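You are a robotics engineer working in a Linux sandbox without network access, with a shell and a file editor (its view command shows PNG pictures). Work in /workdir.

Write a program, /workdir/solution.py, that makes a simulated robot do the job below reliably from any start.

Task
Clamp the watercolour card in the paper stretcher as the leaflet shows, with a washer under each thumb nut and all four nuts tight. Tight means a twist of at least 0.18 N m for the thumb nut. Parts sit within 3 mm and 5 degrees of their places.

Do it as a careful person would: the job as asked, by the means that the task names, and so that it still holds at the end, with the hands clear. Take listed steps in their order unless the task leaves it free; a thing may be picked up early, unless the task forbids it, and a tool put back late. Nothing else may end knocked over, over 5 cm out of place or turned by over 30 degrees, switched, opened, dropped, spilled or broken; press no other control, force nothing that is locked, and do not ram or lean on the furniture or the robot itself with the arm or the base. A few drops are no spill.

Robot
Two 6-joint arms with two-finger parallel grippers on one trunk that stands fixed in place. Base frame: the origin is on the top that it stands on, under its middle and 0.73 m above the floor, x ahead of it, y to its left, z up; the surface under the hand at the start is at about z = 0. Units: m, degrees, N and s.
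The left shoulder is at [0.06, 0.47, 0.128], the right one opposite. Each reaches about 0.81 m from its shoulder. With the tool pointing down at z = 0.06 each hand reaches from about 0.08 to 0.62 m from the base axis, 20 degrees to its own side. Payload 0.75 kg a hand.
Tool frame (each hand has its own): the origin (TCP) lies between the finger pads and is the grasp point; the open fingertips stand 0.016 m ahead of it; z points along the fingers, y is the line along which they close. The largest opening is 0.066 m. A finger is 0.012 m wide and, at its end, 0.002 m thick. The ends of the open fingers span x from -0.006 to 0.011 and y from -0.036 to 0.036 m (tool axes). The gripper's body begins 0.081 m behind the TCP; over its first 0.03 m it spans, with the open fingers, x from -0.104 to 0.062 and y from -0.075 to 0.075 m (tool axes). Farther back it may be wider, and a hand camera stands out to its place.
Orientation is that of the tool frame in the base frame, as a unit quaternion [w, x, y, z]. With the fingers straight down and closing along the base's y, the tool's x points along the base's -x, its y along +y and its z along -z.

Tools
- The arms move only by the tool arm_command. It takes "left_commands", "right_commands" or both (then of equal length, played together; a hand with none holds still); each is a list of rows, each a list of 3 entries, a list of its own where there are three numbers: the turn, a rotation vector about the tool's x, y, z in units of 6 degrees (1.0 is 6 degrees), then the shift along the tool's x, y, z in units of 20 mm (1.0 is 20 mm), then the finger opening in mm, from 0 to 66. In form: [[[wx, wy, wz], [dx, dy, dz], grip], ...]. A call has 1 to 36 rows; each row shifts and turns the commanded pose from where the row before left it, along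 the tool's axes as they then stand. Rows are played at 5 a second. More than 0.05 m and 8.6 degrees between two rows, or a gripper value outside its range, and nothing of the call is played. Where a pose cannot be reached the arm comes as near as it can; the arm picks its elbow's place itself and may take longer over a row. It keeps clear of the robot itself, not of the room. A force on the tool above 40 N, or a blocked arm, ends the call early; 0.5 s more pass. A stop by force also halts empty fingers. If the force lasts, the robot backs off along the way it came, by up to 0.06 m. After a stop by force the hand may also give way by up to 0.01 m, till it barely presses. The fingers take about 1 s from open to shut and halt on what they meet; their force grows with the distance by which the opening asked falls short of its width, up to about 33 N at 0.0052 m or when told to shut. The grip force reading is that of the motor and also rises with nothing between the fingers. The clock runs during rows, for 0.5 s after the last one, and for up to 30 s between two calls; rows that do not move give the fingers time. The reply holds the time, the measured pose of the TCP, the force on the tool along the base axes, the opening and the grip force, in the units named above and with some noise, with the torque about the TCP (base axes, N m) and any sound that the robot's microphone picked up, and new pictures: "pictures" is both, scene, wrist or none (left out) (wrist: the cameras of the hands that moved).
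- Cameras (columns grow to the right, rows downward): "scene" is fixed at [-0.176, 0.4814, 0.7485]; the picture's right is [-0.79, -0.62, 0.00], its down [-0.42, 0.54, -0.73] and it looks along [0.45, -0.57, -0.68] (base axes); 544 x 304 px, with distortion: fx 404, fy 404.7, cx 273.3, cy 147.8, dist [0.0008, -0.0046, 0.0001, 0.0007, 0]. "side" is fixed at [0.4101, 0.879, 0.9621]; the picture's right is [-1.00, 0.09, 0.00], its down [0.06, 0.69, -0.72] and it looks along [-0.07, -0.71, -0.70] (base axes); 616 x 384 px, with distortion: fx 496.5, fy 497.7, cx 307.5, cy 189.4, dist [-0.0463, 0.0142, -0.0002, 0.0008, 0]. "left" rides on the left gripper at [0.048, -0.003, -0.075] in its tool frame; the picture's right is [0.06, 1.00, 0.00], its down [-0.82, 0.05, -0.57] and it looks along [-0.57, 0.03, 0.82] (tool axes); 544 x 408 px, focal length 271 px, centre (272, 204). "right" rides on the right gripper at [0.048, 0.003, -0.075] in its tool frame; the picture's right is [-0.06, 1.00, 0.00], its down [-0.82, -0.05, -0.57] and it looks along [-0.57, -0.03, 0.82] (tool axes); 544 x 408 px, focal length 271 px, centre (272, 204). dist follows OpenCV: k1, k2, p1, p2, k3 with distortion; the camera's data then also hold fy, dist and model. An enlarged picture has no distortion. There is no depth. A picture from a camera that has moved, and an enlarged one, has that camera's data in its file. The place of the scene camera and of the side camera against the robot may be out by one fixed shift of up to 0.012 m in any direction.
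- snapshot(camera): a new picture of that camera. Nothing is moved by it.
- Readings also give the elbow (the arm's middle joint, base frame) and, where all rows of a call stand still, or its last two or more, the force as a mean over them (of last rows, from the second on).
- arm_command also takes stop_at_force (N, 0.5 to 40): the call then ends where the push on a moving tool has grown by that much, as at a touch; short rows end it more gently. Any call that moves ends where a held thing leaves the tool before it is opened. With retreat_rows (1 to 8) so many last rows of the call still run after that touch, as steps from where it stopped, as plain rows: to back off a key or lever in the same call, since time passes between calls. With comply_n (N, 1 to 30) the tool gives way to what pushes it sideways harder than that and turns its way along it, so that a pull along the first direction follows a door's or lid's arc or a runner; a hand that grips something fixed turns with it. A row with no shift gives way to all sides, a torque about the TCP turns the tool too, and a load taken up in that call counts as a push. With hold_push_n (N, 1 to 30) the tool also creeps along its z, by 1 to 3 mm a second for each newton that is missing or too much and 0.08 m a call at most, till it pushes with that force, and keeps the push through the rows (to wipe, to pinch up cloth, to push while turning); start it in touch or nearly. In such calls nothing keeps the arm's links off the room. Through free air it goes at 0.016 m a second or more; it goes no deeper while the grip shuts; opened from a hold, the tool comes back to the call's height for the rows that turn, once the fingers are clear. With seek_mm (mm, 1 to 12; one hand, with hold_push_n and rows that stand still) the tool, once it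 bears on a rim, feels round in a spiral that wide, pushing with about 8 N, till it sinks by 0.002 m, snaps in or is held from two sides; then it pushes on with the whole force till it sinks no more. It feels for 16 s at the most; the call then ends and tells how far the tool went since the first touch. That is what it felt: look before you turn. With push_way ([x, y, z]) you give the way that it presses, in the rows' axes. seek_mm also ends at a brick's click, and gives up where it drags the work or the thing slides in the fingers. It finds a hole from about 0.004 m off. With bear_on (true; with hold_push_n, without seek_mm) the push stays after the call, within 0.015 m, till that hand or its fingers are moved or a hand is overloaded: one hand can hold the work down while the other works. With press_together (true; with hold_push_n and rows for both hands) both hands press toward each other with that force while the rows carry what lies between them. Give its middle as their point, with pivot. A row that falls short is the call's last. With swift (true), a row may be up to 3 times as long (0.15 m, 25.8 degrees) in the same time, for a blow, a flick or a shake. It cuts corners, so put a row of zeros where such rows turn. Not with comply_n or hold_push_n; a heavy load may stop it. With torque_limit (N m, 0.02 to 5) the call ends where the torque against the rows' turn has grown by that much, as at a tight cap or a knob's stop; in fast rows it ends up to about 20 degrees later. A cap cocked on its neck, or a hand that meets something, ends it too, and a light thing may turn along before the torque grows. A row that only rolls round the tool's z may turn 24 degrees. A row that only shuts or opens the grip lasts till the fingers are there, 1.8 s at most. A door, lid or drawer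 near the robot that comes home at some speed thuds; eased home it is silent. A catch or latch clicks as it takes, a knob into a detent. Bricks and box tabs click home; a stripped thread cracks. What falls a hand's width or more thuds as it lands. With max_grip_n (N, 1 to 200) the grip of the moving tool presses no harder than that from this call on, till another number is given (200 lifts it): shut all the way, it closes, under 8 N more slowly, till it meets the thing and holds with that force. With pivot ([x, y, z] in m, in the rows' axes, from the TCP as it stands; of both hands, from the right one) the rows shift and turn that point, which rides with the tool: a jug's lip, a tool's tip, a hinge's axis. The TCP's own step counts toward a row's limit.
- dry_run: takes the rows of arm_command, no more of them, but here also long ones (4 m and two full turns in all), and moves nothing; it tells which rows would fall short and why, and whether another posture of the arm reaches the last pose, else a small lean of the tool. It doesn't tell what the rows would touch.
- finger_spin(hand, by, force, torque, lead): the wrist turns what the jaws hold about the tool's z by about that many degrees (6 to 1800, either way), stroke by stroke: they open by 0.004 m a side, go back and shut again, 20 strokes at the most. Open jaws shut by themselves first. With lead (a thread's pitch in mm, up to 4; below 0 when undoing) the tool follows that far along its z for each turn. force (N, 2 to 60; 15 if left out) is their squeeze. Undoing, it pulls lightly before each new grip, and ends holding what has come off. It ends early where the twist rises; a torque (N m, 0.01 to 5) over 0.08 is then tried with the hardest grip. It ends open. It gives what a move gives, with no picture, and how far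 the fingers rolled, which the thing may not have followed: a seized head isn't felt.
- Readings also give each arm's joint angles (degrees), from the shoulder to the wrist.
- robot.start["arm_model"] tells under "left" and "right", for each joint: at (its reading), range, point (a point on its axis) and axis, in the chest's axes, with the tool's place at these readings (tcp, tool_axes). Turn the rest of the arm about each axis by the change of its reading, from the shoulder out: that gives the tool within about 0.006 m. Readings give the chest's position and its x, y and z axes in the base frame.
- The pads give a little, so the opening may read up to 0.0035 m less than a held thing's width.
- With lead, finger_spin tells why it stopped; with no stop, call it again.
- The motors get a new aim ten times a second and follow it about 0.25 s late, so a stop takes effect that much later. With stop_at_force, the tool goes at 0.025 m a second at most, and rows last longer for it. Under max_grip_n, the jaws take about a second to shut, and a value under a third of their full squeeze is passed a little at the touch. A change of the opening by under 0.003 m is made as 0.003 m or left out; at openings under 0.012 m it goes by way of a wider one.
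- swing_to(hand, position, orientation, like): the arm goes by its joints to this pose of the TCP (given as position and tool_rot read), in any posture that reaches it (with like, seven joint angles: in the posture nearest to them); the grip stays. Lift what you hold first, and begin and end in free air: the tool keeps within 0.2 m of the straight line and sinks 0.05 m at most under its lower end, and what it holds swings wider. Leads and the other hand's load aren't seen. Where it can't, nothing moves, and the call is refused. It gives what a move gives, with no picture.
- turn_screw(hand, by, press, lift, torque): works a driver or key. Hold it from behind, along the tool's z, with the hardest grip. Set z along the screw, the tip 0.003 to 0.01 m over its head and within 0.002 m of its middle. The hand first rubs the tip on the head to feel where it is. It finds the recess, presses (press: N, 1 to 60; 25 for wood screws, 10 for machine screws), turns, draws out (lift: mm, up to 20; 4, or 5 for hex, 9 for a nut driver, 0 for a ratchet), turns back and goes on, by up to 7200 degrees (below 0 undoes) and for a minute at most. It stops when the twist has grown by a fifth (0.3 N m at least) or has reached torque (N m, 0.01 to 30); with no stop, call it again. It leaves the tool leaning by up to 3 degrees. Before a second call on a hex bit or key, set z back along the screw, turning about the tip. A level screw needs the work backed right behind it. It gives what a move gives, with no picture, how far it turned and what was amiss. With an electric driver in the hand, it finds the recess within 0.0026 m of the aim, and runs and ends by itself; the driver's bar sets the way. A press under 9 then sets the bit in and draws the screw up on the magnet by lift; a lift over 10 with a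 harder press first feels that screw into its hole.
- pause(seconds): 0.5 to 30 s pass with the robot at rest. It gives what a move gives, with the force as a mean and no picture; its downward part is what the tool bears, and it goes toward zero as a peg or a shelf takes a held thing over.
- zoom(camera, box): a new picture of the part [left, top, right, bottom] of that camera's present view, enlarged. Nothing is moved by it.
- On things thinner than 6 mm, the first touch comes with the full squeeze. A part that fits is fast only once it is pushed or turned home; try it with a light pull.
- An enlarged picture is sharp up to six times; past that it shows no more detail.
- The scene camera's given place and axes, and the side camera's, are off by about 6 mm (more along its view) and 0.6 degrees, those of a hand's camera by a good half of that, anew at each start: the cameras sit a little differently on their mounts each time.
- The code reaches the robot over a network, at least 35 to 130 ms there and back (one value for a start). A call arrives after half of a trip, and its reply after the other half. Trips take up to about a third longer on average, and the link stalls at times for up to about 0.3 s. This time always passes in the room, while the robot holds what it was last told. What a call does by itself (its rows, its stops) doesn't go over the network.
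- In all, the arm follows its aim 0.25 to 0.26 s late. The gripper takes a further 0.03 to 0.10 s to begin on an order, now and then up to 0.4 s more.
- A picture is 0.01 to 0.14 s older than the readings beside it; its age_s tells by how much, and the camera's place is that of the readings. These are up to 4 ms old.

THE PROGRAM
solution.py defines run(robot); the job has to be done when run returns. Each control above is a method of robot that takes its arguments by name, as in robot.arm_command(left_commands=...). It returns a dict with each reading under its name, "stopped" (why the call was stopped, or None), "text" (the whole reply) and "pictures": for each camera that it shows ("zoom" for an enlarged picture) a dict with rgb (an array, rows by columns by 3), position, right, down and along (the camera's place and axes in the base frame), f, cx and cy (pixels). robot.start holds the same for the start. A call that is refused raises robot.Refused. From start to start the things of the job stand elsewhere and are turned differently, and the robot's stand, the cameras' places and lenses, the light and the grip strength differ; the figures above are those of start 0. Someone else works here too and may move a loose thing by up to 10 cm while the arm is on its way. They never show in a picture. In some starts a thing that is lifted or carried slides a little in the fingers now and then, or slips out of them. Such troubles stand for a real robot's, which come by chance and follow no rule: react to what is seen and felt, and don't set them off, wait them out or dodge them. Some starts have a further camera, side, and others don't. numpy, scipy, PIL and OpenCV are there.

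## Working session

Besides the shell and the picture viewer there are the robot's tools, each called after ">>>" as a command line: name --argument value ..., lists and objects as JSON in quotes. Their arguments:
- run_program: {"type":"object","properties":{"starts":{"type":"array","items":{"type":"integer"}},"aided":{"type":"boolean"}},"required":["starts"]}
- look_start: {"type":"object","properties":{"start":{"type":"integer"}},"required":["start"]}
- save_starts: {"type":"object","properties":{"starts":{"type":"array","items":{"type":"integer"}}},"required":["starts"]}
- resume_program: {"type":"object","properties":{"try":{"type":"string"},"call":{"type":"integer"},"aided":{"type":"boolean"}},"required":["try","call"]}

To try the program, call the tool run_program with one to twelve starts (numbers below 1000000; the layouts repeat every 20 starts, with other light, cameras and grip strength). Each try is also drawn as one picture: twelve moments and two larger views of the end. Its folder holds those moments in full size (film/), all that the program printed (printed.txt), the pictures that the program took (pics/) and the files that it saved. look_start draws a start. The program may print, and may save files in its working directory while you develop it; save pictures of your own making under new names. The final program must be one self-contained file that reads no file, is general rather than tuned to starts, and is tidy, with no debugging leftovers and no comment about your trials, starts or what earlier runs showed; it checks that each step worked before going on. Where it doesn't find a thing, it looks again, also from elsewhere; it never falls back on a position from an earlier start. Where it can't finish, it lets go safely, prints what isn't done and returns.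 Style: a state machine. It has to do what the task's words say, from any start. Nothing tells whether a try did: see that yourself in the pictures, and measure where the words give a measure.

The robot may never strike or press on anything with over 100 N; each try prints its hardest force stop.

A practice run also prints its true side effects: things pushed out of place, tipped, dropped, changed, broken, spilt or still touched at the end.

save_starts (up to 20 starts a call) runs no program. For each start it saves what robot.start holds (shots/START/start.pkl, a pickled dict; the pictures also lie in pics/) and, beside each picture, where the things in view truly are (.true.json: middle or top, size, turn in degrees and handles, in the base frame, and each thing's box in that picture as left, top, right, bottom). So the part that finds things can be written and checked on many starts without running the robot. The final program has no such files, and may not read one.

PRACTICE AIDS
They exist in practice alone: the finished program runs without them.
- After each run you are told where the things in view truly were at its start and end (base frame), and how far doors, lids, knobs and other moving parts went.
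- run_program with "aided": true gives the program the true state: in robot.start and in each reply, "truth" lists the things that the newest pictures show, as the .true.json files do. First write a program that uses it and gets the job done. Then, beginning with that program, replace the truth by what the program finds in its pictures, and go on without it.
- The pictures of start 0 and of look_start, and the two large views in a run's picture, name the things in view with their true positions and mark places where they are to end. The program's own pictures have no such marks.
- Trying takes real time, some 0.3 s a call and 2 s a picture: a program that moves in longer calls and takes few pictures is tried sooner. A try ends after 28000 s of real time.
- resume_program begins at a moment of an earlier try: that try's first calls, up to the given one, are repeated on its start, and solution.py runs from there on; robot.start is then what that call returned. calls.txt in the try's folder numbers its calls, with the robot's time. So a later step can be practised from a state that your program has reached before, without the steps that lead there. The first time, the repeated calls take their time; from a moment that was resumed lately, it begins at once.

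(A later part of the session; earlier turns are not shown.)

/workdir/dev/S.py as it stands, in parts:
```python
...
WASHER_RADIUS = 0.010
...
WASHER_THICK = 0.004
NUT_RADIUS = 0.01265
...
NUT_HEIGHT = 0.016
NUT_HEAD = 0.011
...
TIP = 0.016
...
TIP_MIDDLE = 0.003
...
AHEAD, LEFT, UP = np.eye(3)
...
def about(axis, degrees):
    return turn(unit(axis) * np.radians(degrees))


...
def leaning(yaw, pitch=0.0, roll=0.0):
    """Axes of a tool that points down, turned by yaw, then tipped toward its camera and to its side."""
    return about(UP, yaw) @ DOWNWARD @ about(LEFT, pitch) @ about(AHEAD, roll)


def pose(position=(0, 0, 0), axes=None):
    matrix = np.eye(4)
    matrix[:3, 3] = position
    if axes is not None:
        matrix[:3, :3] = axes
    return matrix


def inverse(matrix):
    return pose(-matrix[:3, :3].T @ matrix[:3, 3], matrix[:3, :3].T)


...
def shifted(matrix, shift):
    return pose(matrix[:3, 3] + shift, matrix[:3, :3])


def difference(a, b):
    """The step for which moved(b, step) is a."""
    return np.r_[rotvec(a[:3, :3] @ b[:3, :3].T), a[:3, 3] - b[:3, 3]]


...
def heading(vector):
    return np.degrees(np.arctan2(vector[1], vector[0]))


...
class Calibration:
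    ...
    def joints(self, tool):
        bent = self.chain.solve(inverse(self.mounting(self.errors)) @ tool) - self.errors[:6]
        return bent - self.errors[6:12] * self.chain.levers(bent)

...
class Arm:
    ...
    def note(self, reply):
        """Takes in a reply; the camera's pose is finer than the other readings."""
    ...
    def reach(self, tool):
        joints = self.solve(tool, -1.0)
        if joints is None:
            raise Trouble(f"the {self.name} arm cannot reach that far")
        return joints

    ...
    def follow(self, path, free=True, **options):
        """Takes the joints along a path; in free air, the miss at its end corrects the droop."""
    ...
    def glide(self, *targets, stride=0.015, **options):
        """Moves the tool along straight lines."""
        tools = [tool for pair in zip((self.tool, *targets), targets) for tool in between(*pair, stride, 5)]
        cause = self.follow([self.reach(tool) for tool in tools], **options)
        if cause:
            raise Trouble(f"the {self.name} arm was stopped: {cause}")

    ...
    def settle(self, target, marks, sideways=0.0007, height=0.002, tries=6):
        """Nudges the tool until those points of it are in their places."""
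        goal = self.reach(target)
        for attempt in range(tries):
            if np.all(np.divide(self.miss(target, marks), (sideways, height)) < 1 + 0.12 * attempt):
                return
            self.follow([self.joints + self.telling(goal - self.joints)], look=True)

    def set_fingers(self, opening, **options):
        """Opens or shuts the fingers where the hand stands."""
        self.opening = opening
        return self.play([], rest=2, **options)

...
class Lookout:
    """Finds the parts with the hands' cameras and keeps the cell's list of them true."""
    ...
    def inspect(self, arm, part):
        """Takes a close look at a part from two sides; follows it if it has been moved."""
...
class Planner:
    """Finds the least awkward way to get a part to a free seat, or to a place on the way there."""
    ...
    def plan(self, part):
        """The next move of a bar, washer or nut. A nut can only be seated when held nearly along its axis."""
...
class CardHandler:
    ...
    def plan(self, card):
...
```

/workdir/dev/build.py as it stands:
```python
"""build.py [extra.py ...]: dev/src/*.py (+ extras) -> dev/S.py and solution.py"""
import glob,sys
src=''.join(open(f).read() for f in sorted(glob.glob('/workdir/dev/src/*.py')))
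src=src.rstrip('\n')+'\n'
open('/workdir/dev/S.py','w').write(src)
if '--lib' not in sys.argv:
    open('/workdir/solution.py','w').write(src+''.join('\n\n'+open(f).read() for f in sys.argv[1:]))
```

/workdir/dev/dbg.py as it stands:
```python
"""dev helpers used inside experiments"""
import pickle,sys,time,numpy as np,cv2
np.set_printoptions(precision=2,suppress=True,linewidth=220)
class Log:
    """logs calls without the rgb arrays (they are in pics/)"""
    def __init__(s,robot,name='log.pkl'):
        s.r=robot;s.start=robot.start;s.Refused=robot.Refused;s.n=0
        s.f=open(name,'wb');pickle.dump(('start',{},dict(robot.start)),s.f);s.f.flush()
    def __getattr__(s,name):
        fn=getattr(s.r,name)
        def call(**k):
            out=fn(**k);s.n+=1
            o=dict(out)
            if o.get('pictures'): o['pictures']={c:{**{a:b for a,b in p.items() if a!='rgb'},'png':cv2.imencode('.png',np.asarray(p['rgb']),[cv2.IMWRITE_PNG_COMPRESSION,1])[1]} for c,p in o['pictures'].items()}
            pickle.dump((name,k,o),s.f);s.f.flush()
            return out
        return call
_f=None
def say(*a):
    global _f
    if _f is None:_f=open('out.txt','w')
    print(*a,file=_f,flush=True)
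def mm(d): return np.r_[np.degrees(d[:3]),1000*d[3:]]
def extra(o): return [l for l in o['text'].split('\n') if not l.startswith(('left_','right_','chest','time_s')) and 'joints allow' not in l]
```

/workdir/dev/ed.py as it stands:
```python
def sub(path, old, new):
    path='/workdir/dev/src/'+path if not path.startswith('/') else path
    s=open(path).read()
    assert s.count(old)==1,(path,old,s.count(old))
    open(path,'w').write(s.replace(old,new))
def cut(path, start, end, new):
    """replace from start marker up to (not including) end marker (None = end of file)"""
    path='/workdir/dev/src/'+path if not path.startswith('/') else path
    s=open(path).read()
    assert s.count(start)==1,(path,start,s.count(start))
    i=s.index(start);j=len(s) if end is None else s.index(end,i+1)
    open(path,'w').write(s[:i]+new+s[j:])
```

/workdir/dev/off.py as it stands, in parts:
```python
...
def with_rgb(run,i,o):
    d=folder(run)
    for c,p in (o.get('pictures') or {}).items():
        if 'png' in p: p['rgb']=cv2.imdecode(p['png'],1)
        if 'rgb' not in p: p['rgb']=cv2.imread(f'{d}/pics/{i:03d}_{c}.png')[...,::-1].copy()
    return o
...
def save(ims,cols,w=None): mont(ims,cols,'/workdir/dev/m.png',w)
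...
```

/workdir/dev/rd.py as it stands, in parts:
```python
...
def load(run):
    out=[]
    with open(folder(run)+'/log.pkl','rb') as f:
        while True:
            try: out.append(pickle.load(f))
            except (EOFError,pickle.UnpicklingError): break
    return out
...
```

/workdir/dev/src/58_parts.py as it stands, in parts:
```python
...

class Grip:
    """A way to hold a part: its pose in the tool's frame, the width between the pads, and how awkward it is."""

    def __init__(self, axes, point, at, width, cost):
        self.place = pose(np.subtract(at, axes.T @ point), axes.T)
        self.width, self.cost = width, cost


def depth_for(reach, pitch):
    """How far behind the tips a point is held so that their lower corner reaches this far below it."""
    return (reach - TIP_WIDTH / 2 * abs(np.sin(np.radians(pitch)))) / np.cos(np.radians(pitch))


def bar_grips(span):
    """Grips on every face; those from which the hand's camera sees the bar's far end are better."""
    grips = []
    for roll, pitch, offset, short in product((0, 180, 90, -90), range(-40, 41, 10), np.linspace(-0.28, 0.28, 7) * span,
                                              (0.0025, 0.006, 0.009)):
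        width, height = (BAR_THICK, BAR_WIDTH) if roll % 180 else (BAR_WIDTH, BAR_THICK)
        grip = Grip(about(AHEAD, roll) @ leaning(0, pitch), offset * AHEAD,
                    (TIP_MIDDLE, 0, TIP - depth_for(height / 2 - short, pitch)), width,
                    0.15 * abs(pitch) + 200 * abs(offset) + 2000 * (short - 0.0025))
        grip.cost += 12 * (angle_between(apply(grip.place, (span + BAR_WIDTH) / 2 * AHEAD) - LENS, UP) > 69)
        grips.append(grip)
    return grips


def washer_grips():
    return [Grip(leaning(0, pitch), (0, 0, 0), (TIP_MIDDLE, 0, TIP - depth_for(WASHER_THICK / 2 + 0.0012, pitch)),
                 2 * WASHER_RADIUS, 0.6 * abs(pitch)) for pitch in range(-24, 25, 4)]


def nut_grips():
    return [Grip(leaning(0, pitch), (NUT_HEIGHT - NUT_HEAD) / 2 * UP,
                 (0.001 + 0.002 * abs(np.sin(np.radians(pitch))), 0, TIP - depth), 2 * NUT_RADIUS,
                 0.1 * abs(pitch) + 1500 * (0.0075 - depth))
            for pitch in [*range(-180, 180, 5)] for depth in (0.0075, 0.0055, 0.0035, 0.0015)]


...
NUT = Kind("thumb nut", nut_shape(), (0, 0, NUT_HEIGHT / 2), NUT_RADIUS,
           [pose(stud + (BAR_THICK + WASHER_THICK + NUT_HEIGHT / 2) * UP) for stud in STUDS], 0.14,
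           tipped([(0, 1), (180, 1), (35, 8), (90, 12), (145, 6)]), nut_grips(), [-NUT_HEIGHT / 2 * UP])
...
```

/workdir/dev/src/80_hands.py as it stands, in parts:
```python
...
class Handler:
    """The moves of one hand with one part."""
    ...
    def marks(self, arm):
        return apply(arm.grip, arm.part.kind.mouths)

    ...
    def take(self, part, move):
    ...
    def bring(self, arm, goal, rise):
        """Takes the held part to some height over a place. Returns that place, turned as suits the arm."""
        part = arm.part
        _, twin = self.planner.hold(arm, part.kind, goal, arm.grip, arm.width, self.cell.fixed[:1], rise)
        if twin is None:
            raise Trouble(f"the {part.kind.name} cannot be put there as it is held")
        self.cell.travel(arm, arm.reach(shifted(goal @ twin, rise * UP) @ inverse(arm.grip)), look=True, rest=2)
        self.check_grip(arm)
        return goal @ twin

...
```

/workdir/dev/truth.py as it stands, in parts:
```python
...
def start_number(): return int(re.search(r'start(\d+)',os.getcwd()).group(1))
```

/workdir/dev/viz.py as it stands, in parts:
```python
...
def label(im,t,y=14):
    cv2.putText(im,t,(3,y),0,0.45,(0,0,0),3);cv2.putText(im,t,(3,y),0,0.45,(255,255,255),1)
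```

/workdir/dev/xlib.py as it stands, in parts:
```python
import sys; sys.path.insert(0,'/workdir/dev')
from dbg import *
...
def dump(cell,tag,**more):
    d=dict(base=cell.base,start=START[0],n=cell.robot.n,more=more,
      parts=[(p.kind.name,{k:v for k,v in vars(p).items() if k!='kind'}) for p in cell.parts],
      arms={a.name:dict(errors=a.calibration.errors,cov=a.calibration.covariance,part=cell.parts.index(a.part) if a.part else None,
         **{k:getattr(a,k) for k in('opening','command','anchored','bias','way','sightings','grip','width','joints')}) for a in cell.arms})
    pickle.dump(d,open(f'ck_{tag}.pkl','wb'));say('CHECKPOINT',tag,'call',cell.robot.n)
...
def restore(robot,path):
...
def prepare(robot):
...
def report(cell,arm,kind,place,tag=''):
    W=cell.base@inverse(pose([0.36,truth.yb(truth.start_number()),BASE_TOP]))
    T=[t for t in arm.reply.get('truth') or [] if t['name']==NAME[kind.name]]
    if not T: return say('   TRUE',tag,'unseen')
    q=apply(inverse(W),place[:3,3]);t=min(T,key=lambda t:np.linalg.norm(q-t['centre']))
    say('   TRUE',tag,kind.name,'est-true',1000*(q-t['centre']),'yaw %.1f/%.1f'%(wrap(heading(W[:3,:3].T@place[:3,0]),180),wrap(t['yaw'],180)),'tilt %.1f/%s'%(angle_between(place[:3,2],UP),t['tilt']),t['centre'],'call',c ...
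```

```bash
cd /workdir; cat dev/truth.py dev/t_tr.py dev/t_pics.py dev/rd.py dev/t_plan.py dev/x6.py; ls runs; ls start0/pics shots | head -40
```

```text
import json,glob,os,re
def layout(i):
    out={}
    for f in glob.glob(f'/workdir/shots/{i%20}/pics/*.true.json'):
        for t in json.load(open(f))['things']: out[(t['name'],tuple(t['centre']))]=t
    return list(out.values())
def yb(i): return round([t for t in layout(i) if t['name']=='watercolour card'][0]['centre'][1]-0.28,4)
def start_number(): return int(re.search(r'start(\d+)',os.getcwd()).group(1))
from off import *
run=sys.argv[1];name=sys.argv[2];L=load(run);last=None
for i,(n,k,o) in enumerate(L):
    T=[(t['centre'],t['yaw'],t['tilt']) for t in o.get('truth') or [] if name in t['name']]
    if T and T!=last: print(i,o['time_s'],T,o['right_position'],o['left_position']);last=T
from off import *
run=sys.argv[1];L=load(run);n0=int(sys.argv[2]);ims=[]
for i in map(int,sys.argv[3:]):
    o=with_rgb(run,i-n0,L[i-n0][2])
    for c,p in (o.get('pictures') or {}).items():
        im=np.ascontiguousarray(p['rgb'][...,::-1]);label(im,f'{i} {c}');ims.append(im)
    print(i,L[i-n0][0],o['stopped'],'gap',o['left_finger_gap'],o['right_finger_gap'],'gf',o['left_gripper_force'],o['right_gripper_force'],[(t['centre'],t['yaw'],t['tilt']) for t in o.get('truth') or [] if 'card' in t['name']])
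save(ims,3,420)
import pickle,os,glob
def folder(run):
    p=f'/workdir/runs/{run}'
    return p if os.path.isdir(p) else sorted(glob.glob(p+'*'))[0]
def load(run):
    out=[]
    with open(folder(run)+'/log.pkl','rb') as f:
        while True:
            try: out.append(pickle.load(f))
            except (EOFError,pickle.UnpicklingError): break
    return out
def extra(o):
    return [l for l in o['text'].split('\n') if not (l.startswith(('left_','right_','chest','time_s')))]
from off import *
S.say=print
NAME={'watercolour card':CARD,'long clamp bar':LONG_BAR,'short clamp bar':SHORT_BAR,'washer':WASHER,'thumb nut':NUT}
def world(k):
    st=pickle.load(open(f'/workdir/shots/{k}/start.pkl','rb'));cell=Cell(Fake(st))
    cell.base=pose([0.36,truth.yb(k),BASE_TOP]);cell.fixed=surroundings(cell.base)
    cell.fixed.append(solid(pose([0.42,truth.yb(k)+0.28,0]),(0.08,0.066,0.04)))
    for t in truth.layout(k):
        kind=NAME.get(t['name'])
        if not kind: continue
        c=np.array(t['centre']);R=about(UP,t['yaw'])
        if kind is CARD: R=np.eye(3)
        elif kind is NUT and t['tilt']:
            s=-1 if t['tilt']<80 else (1 if hash((k,t['yaw']))%2 else -1)
            R=about(LEFT,s*t['tilt'])
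        elif t['tilt']>100 or 25<t['tilt']: R=R@about(AHEAD,t['tilt']*(1 if abs(t['yaw'])<90 else -1))
        elif t['tilt']: R=R@about(LEFT,-t['tilt']*np.sign(R[1,0]))
        cell.parts.append(Part(kind,tidied(kind,pose(c,R))))
    return cell
def show(m,p): return f"{m.arm.name[0]} c{m.cost:.0f} p{angle_between(m.grip.place[:3,2],-UP):.0f} o{m.grip.place[0,3]*1000:.0f} ->"+(f"seat{m.seat}" if m.seat is not None else f"({m.goal[0,3]*1000:.0f},{m.goal[1,3]*1000:.0f},{m.goal[2,3]*1000:.0f} t{angle_between(m.goal[:3,2],UP):.0f})")
if __name__=='__main__':
  for k in map(int,sys.argv[1:]):
    cell=world(k);pl=Planner(cell);print('layout',k,truth.yb(k))
    for kind in KINDS:
        for p in sorted([p for p in cell.parts if p.kind is kind],key=lambda p:abs(p.place[1,3])):
            s=f'  {kind.name} {(p.place[:3,3]*1000).round()} t{angle_between(p.place[:3,2],UP):.0f}: ';t0=time.time()
            if kind is CARD:
                m=CardHandler(cell,None).plan(p);s+=f'{m.arm.name} {m.cost:.0f}' if m else 'NONE';p.place=cell.base@CARD.seats[0];p.seat=0
            else:
              for n in range(5):
                m=pl.plan(p)
                if not m: s+='NONE';m=Move(0,0,0,0,0,pl.seat_goals(kind)[0][2])
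                else: s+=show(m,p)+' | '
                for a in cell.arms:a.part=None
                if m.aloft:
                    a=m.arm;a.part=p;a.grip=m.grip.place;a.joints=a.solve(m.goal@inverse(m.grip.place));p.place=m.goal;s+=str(np.degrees(a.joints).round());continue
                if m.seat is not None: p.seat=m.seat;p.place=cell.base@kind.seats[m.seat];break
                p.place=tidied(kind,shifted(m.goal,-0.0015*UP))
            print(s,'%.1fs'%(time.time()-t0),flush=True)
def run(robot):
    robot=Log(robot);cell=prepare(robot);eyes=Lookout(cell);planner=Planner(cell);hands=Handler(cell,planner)
    for kind in (LONG_BAR,SHORT_BAR,WASHER):
        for part in sorted([p for p in cell.parts if p.kind is kind],key=lambda p:abs(p.place[1,3])):
            say('==',kind.name,part.place[:3,3]*1000,robot.n)
            try:
                eyes.inspect(cell.left if part.place[1,3]>0 else cell.right,part)
                t0=time.time();move=planner.direct(part,part.place)
                if move is None: say('no move');continue
                arm=move.arm;say('   plan',arm.name,'cost %.1f'%move.cost,'seat',move.seat,move.grip.place[:3,3]*1000,'pitch %.0f'%angle_between(move.grip.place[:3,2],-UP),time.time()-t0)
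                hands.take(part,move);report(cell,arm,kind,arm.tool@arm.grip,'lifted')
                goal=hands.thread_on(arm,move.seat);report(cell,arm,kind,arm.tool@arm.grip,'on')
                arm.glide(shifted(goal,(0.003*(kind is WASHER))*UP)@inverse(arm.grip),stride=0.008,free=False,look=True)
                say('   seated',mm(difference(arm.tool@arm.grip,goal)),arm.force);report(cell,arm,kind,arm.tool@arm.grip,'seated')
                hands.release(arm);part.seat=move.seat;part.place=goal;report(cell,arm,kind,goal,'released')
            except Trouble as e:
                say('TROUBLE',e,robot.n);return
        dump(cell,kind.name.split()[0])
002_start0
003_start0
004_start0
005_start0
005_start3
005_start6
006_start0
006_start6
007_start0
008_start0
008_start1
009_start0
010_start0
011_start0
011_start3
012_start1
012_start11
012_start15
012_start16
013_start11
013_start12
013_start14
013_start15
014_start3
014_start6
015_start3
016_start3
shots:
0
1
10
11
12
13
14
15
16
17
18
19
2
3
4
5
6
7
8
9

start0/pics:
000_left.json
000_left.png
000_right.json
000_right.png
000_scene.json
000_scene.png
000_side.json
000_side.png
```

View /workdir/start0/pics/000_scene.png

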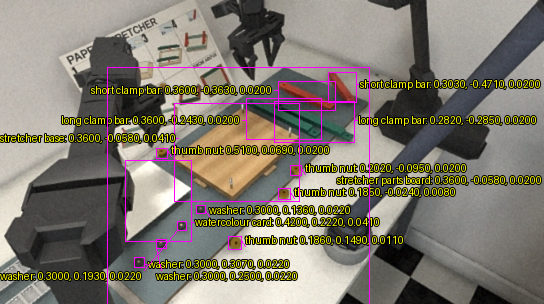

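View /workdir/start0/pics/000_side.png

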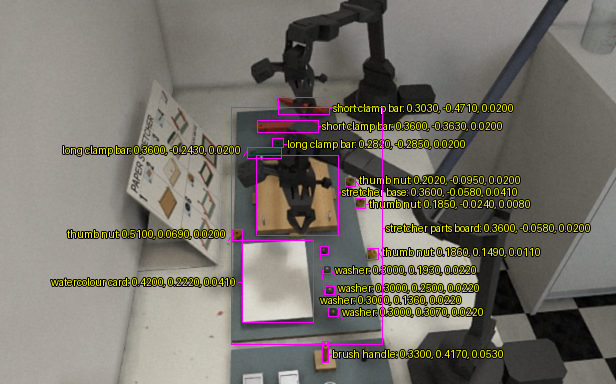

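```bash
cd /workdir; cat > /tmp/e.py <<'EOF'
import sys; sys.path.insert(0,'/workdir/dev')
from ed import *
cut('58_parts.py','class Grip:','def depth_for','''class Grip:
    """A way to hold a part: its pose in the tool's frame, the width between the pads, and how awkward it is."""

    def __init__(self, place, width, cost=0.0):
        self.place, self.width, self.cost = place, width, cost


def pinched(axes, point, at):
    """A part's pose in a tool that has these axes in the part's frame, with a point of the part at a spot."""
    return pose(np.subtract(at, axes.T @ point), axes.T)


''')
sub('58_parts.py','''        grip = Grip(about(AHEAD, roll) @ leaning(0, pitch), offset * AHEAD,
                    (TIP_MIDDLE, 0, TIP - depth_for(height / 2 - short, pitch)), width,
                    0.15''','''        at = (TIP_MIDDLE, 0, TIP - depth_for(height / 2 - short, pitch))
        grip = Grip(pinched(about(AHEAD, roll) @ leaning(0, pitch), offset * AHEAD, at), width,
                    0.15''')
sub('58_parts.py','''    return [Grip(leaning(0, pitch), (0, 0, 0), (TIP_MIDDLE, 0, TIP - depth_for(WASHER_THICK / 2 + 0.0012, pitch)),
                 2 * WASHER_RADIUS''','''    reach = WASHER_THICK / 2 + 0.0012
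    return [Grip(pinched(leaning(0, pitch), (0, 0, 0), (TIP_MIDDLE, 0, TIP - depth_for(reach, pitch))),
                 2 * WASHER_RADIUS''')
sub('58_parts.py','''    return [Grip(leaning(0, pitch), (NUT_HEIGHT - NUT_HEAD) / 2 * UP,
                 (0.001 + 0.002 * abs(np.sin(np.radians(pitch))), 0, TIP - depth), 2 * NUT_RADIUS,
                 0.1 * abs(pitch) + 1500 * (0.0075 - depth))
            for pitch in [*range(-180, 180, 5)]''','''    head = (NUT_HEIGHT - NUT_HEAD) / 2 * UP
    return [Grip(pinched(leaning(0, pitch), head, (0.001 + 0.002 * abs(np.sin(np.radians(pitch))), 0, TIP - depth)),
                 2 * NUT_RADIUS, 0.1 * abs(pitch) + 1500 * (0.0075 - depth))
            for pitch in range(-180, 180, 5)''')
sub('80_hands.py','''arm.grip, arm.width, self.cell.fixed[:1], rise)''','''Grip(arm.grip, arm.width), self.cell.fixed[:1], rise=rise)''')
EOF
python3 /tmp/e.py
cat > dev/x8.py <<'EOF'
def run(robot):
    robot=Log(robot);K=truth.start_number()
    cell=restore(robot,f'/workdir/runs/014_start{K}/ck_survey.pkl')[0] if robot.start['time_s']>0 else prepare(robot)
    eyes=Lookout(cell);pl=Planner(cell);h=Handler(cell,eyes,pl)
    nut=sorted([p for p in cell.parts if p.kind is NUT and p.place[2,2]>0.9],key=lambda p:abs(p.place[0,3]-0.33))[0]
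    for _ in range(3):
        try:
            eyes.inspect(cell.left if nut.place[1,3]>0 else cell.right,nut);report(cell,cell.left,NUT,nut.place,'inspected')
            move=pl.plan(nut);arm=move.arm;say(arm.name,move.seat,move.cost,move.grip.place)
            h.take(nut,move);report(cell,arm,NUT,arm.tool@arm.grip,'lifted')
            goal=h.bring(arm,cell.base@NUT.seats[move.seat],0.028);report(cell,arm,NUT,arm.tool@arm.grip,'brought')
            def tool(z): return shifted(goal,(0.013+z)*UP)@inverse(arm.grip)
            arm.glide(tool(0.004),look=True);arm.settle(tool(0.004),h.marks(arm),0.0005)
            report(cell,arm,NUT,arm.tool@arm.grip,'over');dump(cell,'over',goal=goal,arm=arm.name)
            for z in (0,-0.002,-0.004,-0.006):
                arm.glide(tool(z),stride=0.003,free=False,look=True);say(z,mm(difference(arm.tool,tool(z))),arm.force);report(cell,arm,NUT,arm.tool@arm.grip,'down')
            for by in (360,720,1800,1800):
                arm.note(robot.finger_spin(hand=arm.name,by=by,lead=1.0,torque=0.3));say(by,extra(arm.reply),arm.reply['time_s'],arm.gap,arm.force,np.degrees(arm.joints))
                arm.note(robot.snapshot(camera=arm.name)) if 0 else None
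                o=robot.snapshot(camera=arm.name);say(list(o));arm.reply=o;report(cell,arm,NUT,arm.tool@arm.grip,'spun')
            break
        except Trouble as e:
            say('TROUBLE',e,robot.n)
            for a in cell.arms:
                if a.part is not None or a.gap<0.06: a.part=None;a.set_fingers(0.04);a.glide(shifted(a.tool,0.04*UP))
EOF
python3 dev/build.py dev/xlib.py dev/x8.py
```

```text
(no output)
```

>>> resume_program --try "014_start3" --call 38 --aided true

```text
start 3: the program ran to its end; ended at 421 s after 26 calls; force stops 0; side effects: none; picture: runs/017_start3/film.png
truly, at the start (base frame, m): watercolour card middle [0.42, 0.222, 0.041], turned -90.0 degrees; long clamp bar middle [0.36, -0.243, 0.02], turned 0.0 degrees; short clamp bar middle [0.36, -0.363, 0.02], turned 0.0 degrees; long clamp bar middle [0.36, -0.303, 0.02], turned 0.0 degrees; short clamp bar middle [0.354, -0.438, 0.02], turned 6.0 degrees; washer middle [0.3, 0.307, 0.022], turned -90.0 degrees; washer middle [0.3, 0.25, 0.022], turned -90.0 degrees; washer middle [0.3, 0.193, 0.022], turned -90.0 degrees; washer middle [0.3, 0.136, 0.022], turned -90.0 degrees; thumb nut middle [0.171, 0.274, 0.008], turned 37.0 degrees; thumb nut middle [0.221, -0.026, 0.02], turned -147.0 degrees; thumb nut middle [0.149, 0.168, 0.008], turned -117.0 degrees; thumb nut middle [0.468, 0.103, 0.02], turned 119.0 degrees; stretcher base middle [0.36, -0.058, 0.041], turned -90.0 degrees; stretcher parts board middle [0.36, -0.058, 0.02], turned -90.0 degrees; brush handle middle [0.33, 0.417, 0.053], turned -90.0 degrees
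truly, at the end (base frame, m): watercolour card middle [0.42, 0.222, 0.041], turned -90.0 degrees; long clamp bar middle [0.36, -0.243, 0.02], turned 0.0 degrees; short clamp bar middle [0.36, -0.363, 0.02], turned 0.0 degrees; long clamp bar middle [0.36, -0.303, 0.02], turned 0.0 degrees; short clamp bar middle [0.354, -0.438, 0.02], turned 6.0 degrees; washer middle [0.3, 0.307, 0.022], turned -90.0 degrees; washer middle [0.3, 0.25, 0.022], turned -90.0 degrees; washer middle [0.3, 0.193, 0.022], turned -90.0 degrees; washer middle [0.3, 0.136, 0.022], turned -90.0 degrees; thumb nut middle [0.171, 0.274, 0.008], turned 37.0 degrees; thumb nut middle [0.276, -0.171, 0.066], turned 26.0 degrees; thumb nut middle [0.149, 0.168, 0.008], turned -117.0 degrees; thumb nut middle [0.468, 0.103, 0.02], turned 119.0 degrees; stretcher base middle [0.359, -0.059, 0.041], turned -90.0 degrees; stretcher parts board middle [0.36, -0.058, 0.02], turned -90.0 degrees; brush handle middle [0.33, 0.417, 0.053], turned -90.0 degrees
```

```bash
cd /workdir; cat runs/017_start3/out.txt; cat runs/017_start3/calls.txt | tail -28
```

```text
   inspect thumb nut [225.96 -33.44  20.29] tilt 1 0.88 [0.9  0.91]
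   TRUE inspected thumb nut est-true [0.21 0.71 0.29] yaw 0.0/33.0 tilt 0.0/0 [0.221, -0.026, 0.02] call 40
right 0 4.928022568661626 [[-1.    0.    0.    0.  ]
 [ 0.    1.    0.    0.  ]
 [ 0.    0.   -1.    0.01]
 [ 0.    0.    0.    1.  ]]
   check thumb nut 0.89 0.73 [ 0.37  0.05  0.   -0.07 -0.95  0.69]
   check thumb nut 0.87 0.72 [ 0.23  0.12  0.   -0.07 -0.43 -0.06]
   at grasp [-0.1  -0.01  0.09  1.49  1.96  1.01] [0.9 1.2 3. ]
   settled [-0.15  0.11  0.05  0.67  1.09 -0.35] [ 2.7  5.  -1.8]
   shut gap 25.0
   grip thumb nut 0.92 0.92 0.81 [-0.13 -0.48  0.19 -0.58  0.14 -0.77] gap 25.0
   TRUE lifted thumb nut est-true [ 0.77 -0.16  1.13] yaw 74.9/33.0 tilt 0.3/0 [0.218, -0.027, 0.048] call 46
   grip thumb nut 0.94 0.95 0.86 [ 0.03 -0.09 -0.02 -0.04 -0.02  0.1 ] gap 25.0
   TRUE brought thumb nut est-true [-0.22 -0.27  0.64] yaw 60.0/18.0 tilt 0.3/0 [0.282, -0.17, 0.093] call 47
   TRUE over thumb nut est-true [ 0.06 -0.87  0.98] yaw 60.0/18.0 tilt 0.4/1 [0.278, -0.17, 0.08] call 52
CHECKPOINT over call 52
0 [ 0.16 -0.15  0.13  0.6   0.75  0.69] [-0.4  1.3  5.1]
   TRUE down thumb nut est-true [-0.37 -0.23  0.68] yaw 60.1/18.0 tilt 0.2/0 [0.279, -0.17, 0.077] call 53
-0.002 [ 0.59 -0.16 -0.09  0.75  1.6   1.76] [1.2 2.3 6.2]
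   TRUE down thumb nut est-true [-0.23 -0.29 -0.26] yaw 59.9/18.0 tilt 0.6/6 [0.279, -0.169, 0.077] call 54
-0.004 [ 1.03 -0.45 -0.28  1.43  2.77  2.27] [1.4 1.1 7.4]
   TRUE down thumb nut est-true [-0.5  -0.05 -0.76] yaw 59.7/18.0 tilt 1.1/17 [0.28, -0.168, 0.076] call 55
-0.006 [ 0.51 -0.15  0.28  0.78  0.78  0.81] [1.  2.2 0.7]
   TRUE down thumb nut est-true [-0.19 -1.14 -0.2 ] yaw 60.3/19.0 tilt 0.5/18 [0.279, -0.169, 0.072] call 56
360 ['fingers rolled: 360.0', 'strokes: 4'] 216.4 0.066 [-0.6 -2.1  0.9] [55.25 20.26 97.58 -0.87 61.64 -1.57]
['stopped', 'text', 'taken', 'truth', 'pictures']
   TRUE spun thumb nut est-true [-1.62 -0.19 -2.22] yaw 59.6/38.0 tilt 1.1/0 [0.278, -0.171, 0.069] call 58
720 ['fingers rolled: 324.0', 'strokes: 5', 'stopped: it turns too hard, or the strokes slip, at about 0.20 N m'] 285.5 0.066 [ 2.7  3.  -1.8] [ 54.36  21.36  98.1   -0.72  60.78 105.13]
['stopped', 'text', 'taken', 'truth', 'pictures']
   TRUE spun thumb nut est-true [  1.69  -1.71 -10.72] yaw -48.0/20.0 tilt 2.3/0 [0.278, -0.171, 0.068] call 60
1800 ['fingers rolled: 623.0', 'strokes: 6', 'stopped: it turns too hard, or the strokes slip, at about 0.23 N m'] 357.7 0.066 [-1.1 -0.5 -0.5] [54.3  22.19 97.28  0.07 61.1  31.31]
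['stopped', 'text', 'taken', 'truth', 'pictures']
   TRUE spun thumb nut est-true [  3.12   1.02 -10.32] yaw 25.3/48.0 tilt 1.5/0 [0.276, -0.172, 0.066] call 62
1800 ['fingers rolled: 127.0', 'strokes: 4', 'stopped: it turns too hard, or the strokes slip, at about 0.21 N m'] 420.6 0.066 [-0.8 -1.5  1.7] [53.75 23.09 98.45  1.45 60.1  88.03]
['stopped', 'text', 'taken', 'truth', 'pictures']
   TRUE spun thumb nut est-true [ -0.4   -1.95 -21.36] yaw -32.6/26.0 tilt 3.0/0 [0.276, -0.171, 0.066] call 64
37 137.3 s arm_command
38 139.4 s arm_command
39 143.1 s arm_command
40 147.8 s arm_command
41 151.8 s arm_command
42 153.1 s arm_command
43 154.2 s arm_command
44 155.2 s arm_command
45 156.4 s arm_command
46 157.8 s arm_command
47 160.4 s arm_command
48 161.5 s arm_command
49 162.5 s arm_command
50 163.5 s arm_command
51 164.5 s arm_command
52 165.5 s arm_command
53 166.7 s arm_command
54 167.8 s arm_command
55 169.0 s arm_command
56 170.2 s arm_command
57 216.4 s finger_spin
58 216.5 s snapshot
59 285.5 s finger_spin
60 285.6 s snapshot
61 357.7 s finger_spin
62 357.8 s snapshot
63 420.6 s finger_spin
64 420.6 s snapshot
```

```bash
cd /workdir/dev; python3 t_pics.py 017_start3 38 52 53 54 55 56 58 60 62 64
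```

```text
52 arm_command None gap 0.066 0.025 gf 0.0 22.1 [([0.42, 0.222, 0.041], -90.0, 0)]
53 arm_command None gap 0.066 0.025 gf 0.0 21.9 [([0.42, 0.222, 0.041], -90.0, 0)]
54 arm_command None gap 0.066 0.025 gf 0.2 22.0 [([0.42, 0.222, 0.041], -90.0, 0)]
55 arm_command None gap 0.066 0.025 gf 0.0 22.2 [([0.42, 0.222, 0.041], -90.0, 0)]
56 arm_command None gap 0.066 0.025 gf 0.0 22.0 [([0.42, 0.222, 0.041], -90.0, 0)]
Traceback (most recent call last):
  File "/workdir/dev/t_pics.py", line 7, in <module>
    print(i,L[i-n0][0],o['stopped'],'gap',o['left_finger_gap'],o['right_finger_gap'],'gf',o['left_gripper_force'],o['right_gripper_force'],[(t['centre'],t['yaw'],t['tilt']) for t in o.get('truth') or [] if 'card' in t['name']])
                                          ~^^^^^^^^^^^^^^^^^^^
KeyError: 'left_finger_gap'
```

View /workdir/dev/m.png

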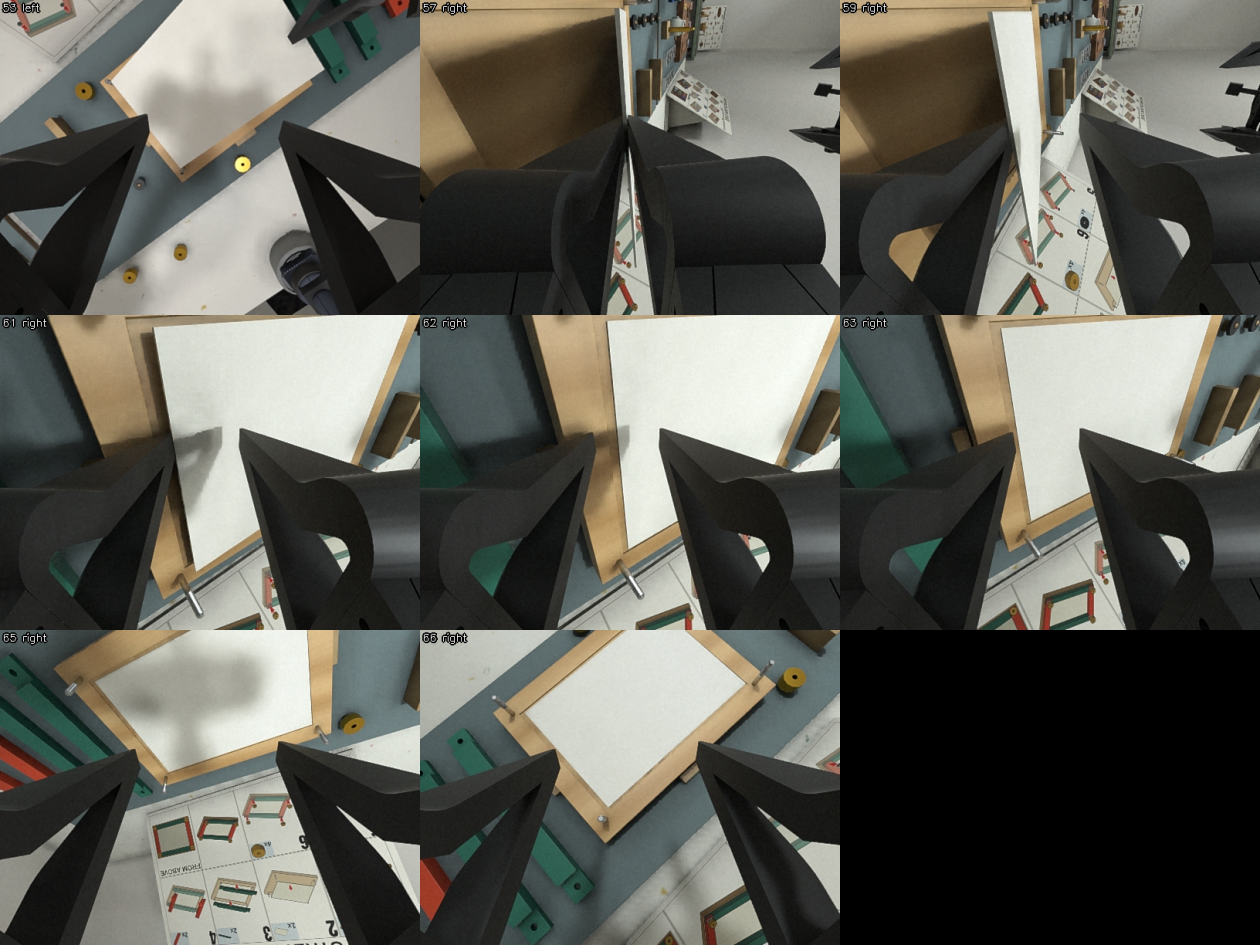

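```bash
cd /workdir/dev; cat > t_pics.py <<'EOF'
"""t_pics.py run n0 [crop] calls..."""
from off import *
run=sys.argv[1];L=load(run);n0=int(sys.argv[2]);ims=[];a=sys.argv[3:];crop=a[0]=='crop';a=a[crop:]
for i in map(int,a):
    o=with_rgb(run,i-n0,L[i-n0][2])
    for c,p in (o.get('pictures') or {}).items():
        im=np.ascontiguousarray(p['rgb'][...,::-1])
        if crop: im=cv2.resize(im[50:250,152:392],None,fx=2,fy=2,interpolation=cv2.INTER_CUBIC)
        label(im,f'{i} {c}');ims.append(im)
    print(i,L[i-n0][0],o['stopped'],'gap',o.get('left_finger_gap'),o.get('right_finger_gap'))
save(ims,min(len(ims),3 if len(ims)<10 else 4),400 if len(ims)<10 else 320)
EOF
python3 t_pics.py 017_start3 38 crop 52 53 54 55 56 58 60 62 64
```

```text
52 arm_command None gap 0.066 0.025
53 arm_command None gap 0.066 0.025
54 arm_command None gap 0.066 0.025
55 arm_command None gap 0.066 0.025
56 arm_command None gap 0.066 0.025
58 snapshot None gap None None
60 snapshot None gap None None
62 snapshot None gap None None
64 snapshot None gap None None
```

View /workdir/dev/m.png

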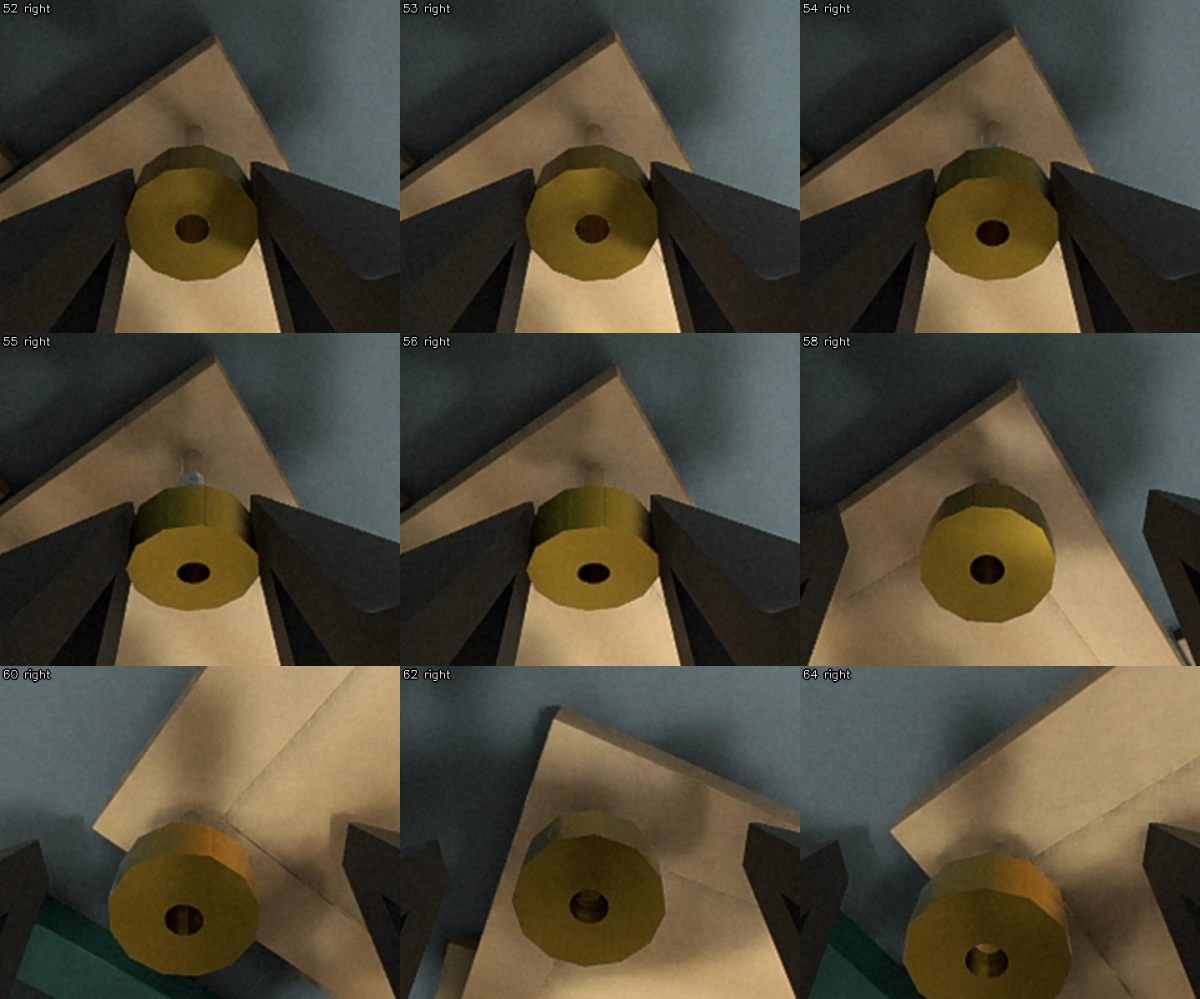

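```bash
cd /workdir
cat > dev/x8.py <<'EOF'
def run(robot):
    robot=Log(robot);K=truth.start_number()
    cell,more=restore(robot,f'/workdir/runs/017_start{K}/ck_over.pkl')
    eyes=Lookout(cell);pl=Planner(cell);h=Handler(cell,eyes,pl);arm=getattr(cell,more['arm']);goal=more['goal']
    def tool(z): return shifted(goal,(0.013+z)*UP)@inverse(arm.grip)
    for z in (0.0015,-0.001,-0.003,-0.005,-0.007,-0.009):
        arm.glide(tool(z),stride=0.003,free=False,look=True);say(z,mm(difference(arm.tool,tool(z))),arm.force);report(cell,arm,NUT,arm.tool@arm.grip,'down')
        if z>-0.004:
            arm.settle(tool(z),h.marks(arm),0.0005,0.002,tries=3);say(z,mm(difference(arm.tool,tool(z))),arm.force);report(cell,arm,NUT,arm.tool@arm.grip,'settled')
    arm.set_fingers(0.037,look=True);report(cell,arm,NUT,arm.tool@arm.grip,'released')
    grip=NUT.grips[0].place;z=0.006
    def at(yaw,z): return pose(goal[:3,3]+z*UP,about(UP,yaw))@inverse(grip)
    yaws=np.arange(-360,360,5);q6=np.array([np.degrees(arm.calibration.joints(at(y,z))[5]) for y in yaws])
    y0=yaws[np.argmin(abs(q6+150))];say(y0,q6[np.argmin(abs(q6+150))])
    now=heading((arm.tool@grip)[:3,0]);now=y0-((y0-now)%360)
    for k in range(4):
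        arm.opening=0.037
        arm.glide(*[at(y,z) for y in np.linspace(now,y0,int((y0-now)/20)+2)[1:]],look=True);say('back',mm(difference(arm.tool,at(y0,z))),arm.force,arm.torque,arm.reply['time_s'])
        arm.settle(at(y0,z),np.array([[0,0,.01]]),0.001,0.001);report(cell,arm,NUT,arm.tool@grip,'open')
        arm.set_fingers(0.0,look=True);say('shut',arm.gap,arm.force,arm.torque)
        now=y0
        for part in range(3):
            c=arm.follow([arm.reach(at(y,z)) for y in np.linspace(now,now-100,14)[1:]],free=False,look=True,rest=3,**({'torque_limit':0.15} if k%2 else {}));now-=100
            say('turn',c,mm(difference(arm.tool,at(now,z))),arm.gap,arm.force,arm.torque,arm.reply['time_s'],extra(arm.reply));report(cell,arm,NUT,arm.tool@grip,'turned')
        z-=0.0008
        arm.set_fingers(0.037)
EOF
python3 dev/build.py dev/xlib.py dev/x8.py
```

```text
(no output)
```

>>> resume_program --try "017_start3" --call 52 --aided true

```text
start 3: the program ran to its end; ended at 294 s after 48 calls; force stops 0; side effects: none; picture: runs/018_start3/film.png
truly, at the start (base frame, m): watercolour card middle [0.42, 0.222, 0.041], turned -90.0 degrees; long clamp bar middle [0.36, -0.243, 0.02], turned 0.0 degrees; short clamp bar middle [0.36, -0.363, 0.02], turned 0.0 degrees; long clamp bar middle [0.36, -0.303, 0.02], turned 0.0 degrees; short clamp bar middle [0.354, -0.438, 0.02], turned 6.0 degrees; washer middle [0.3, 0.307, 0.022], turned -90.0 degrees; washer middle [0.3, 0.25, 0.022], turned -90.0 degrees; washer middle [0.3, 0.193, 0.022], turned -90.0 degrees; washer middle [0.3, 0.136, 0.022], turned -90.0 degrees; thumb nut middle [0.171, 0.274, 0.008], turned 37.0 degrees; thumb nut middle [0.221, -0.026, 0.02], turned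 -147.0 degrees; thumb nut middle [0.149, 0.168, 0.008], turned -117.0 degrees; thumb nut middle [0.468, 0.103, 0.02], turned 119.0 degrees; stretcher base middle [0.36, -0.058, 0.041], turned -90.0 degrees; stretcher parts board middle [0.36, -0.058, 0.02], turned -90.0 degrees; brush handle middle [0.33, 0.417, 0.053], turned -90.0 degrees
truly, at the end (base frame, m): watercolour card middle [0.42, 0.222, 0.041], turned -90.0 degrees; long clamp bar middle [0.36, -0.243, 0.02], turned 0.0 degrees; short clamp bar middle [0.36, -0.363, 0.02], turned 0.0 degrees; long clamp bar middle [0.36, -0.303, 0.02], turned 0.0 degrees; short clamp bar middle [0.354, -0.438, 0.02], turned 6.0 degrees; washer middle [0.3, 0.307, 0.022], turned -90.0 degrees; washer middle [0.3, 0.25, 0.022], turned -90.0 degrees; washer middle [0.3, 0.193, 0.022], turned -90.0 degrees; washer middle [0.3, 0.136, 0.022], turned -90.0 degrees; thumb nut middle [0.171, 0.274, 0.008], turned 37.0 degrees; thumb nut middle [0.277, -0.171, 0.067], turned 85.0 degrees; thumb nut middle [0.149, 0.168, 0.008], turned -117.0 degrees; thumb nut middle [0.468, 0.103, 0.02], turned 119.0 degrees; stretcher base middle [0.359, -0.059, 0.041], turned -90.0 degrees; stretcher parts board middle [0.36, -0.058, 0.02], turned -90.0 degrees; brush handle middle [0.33, 0.417, 0.053], turned -90.0 degrees
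```

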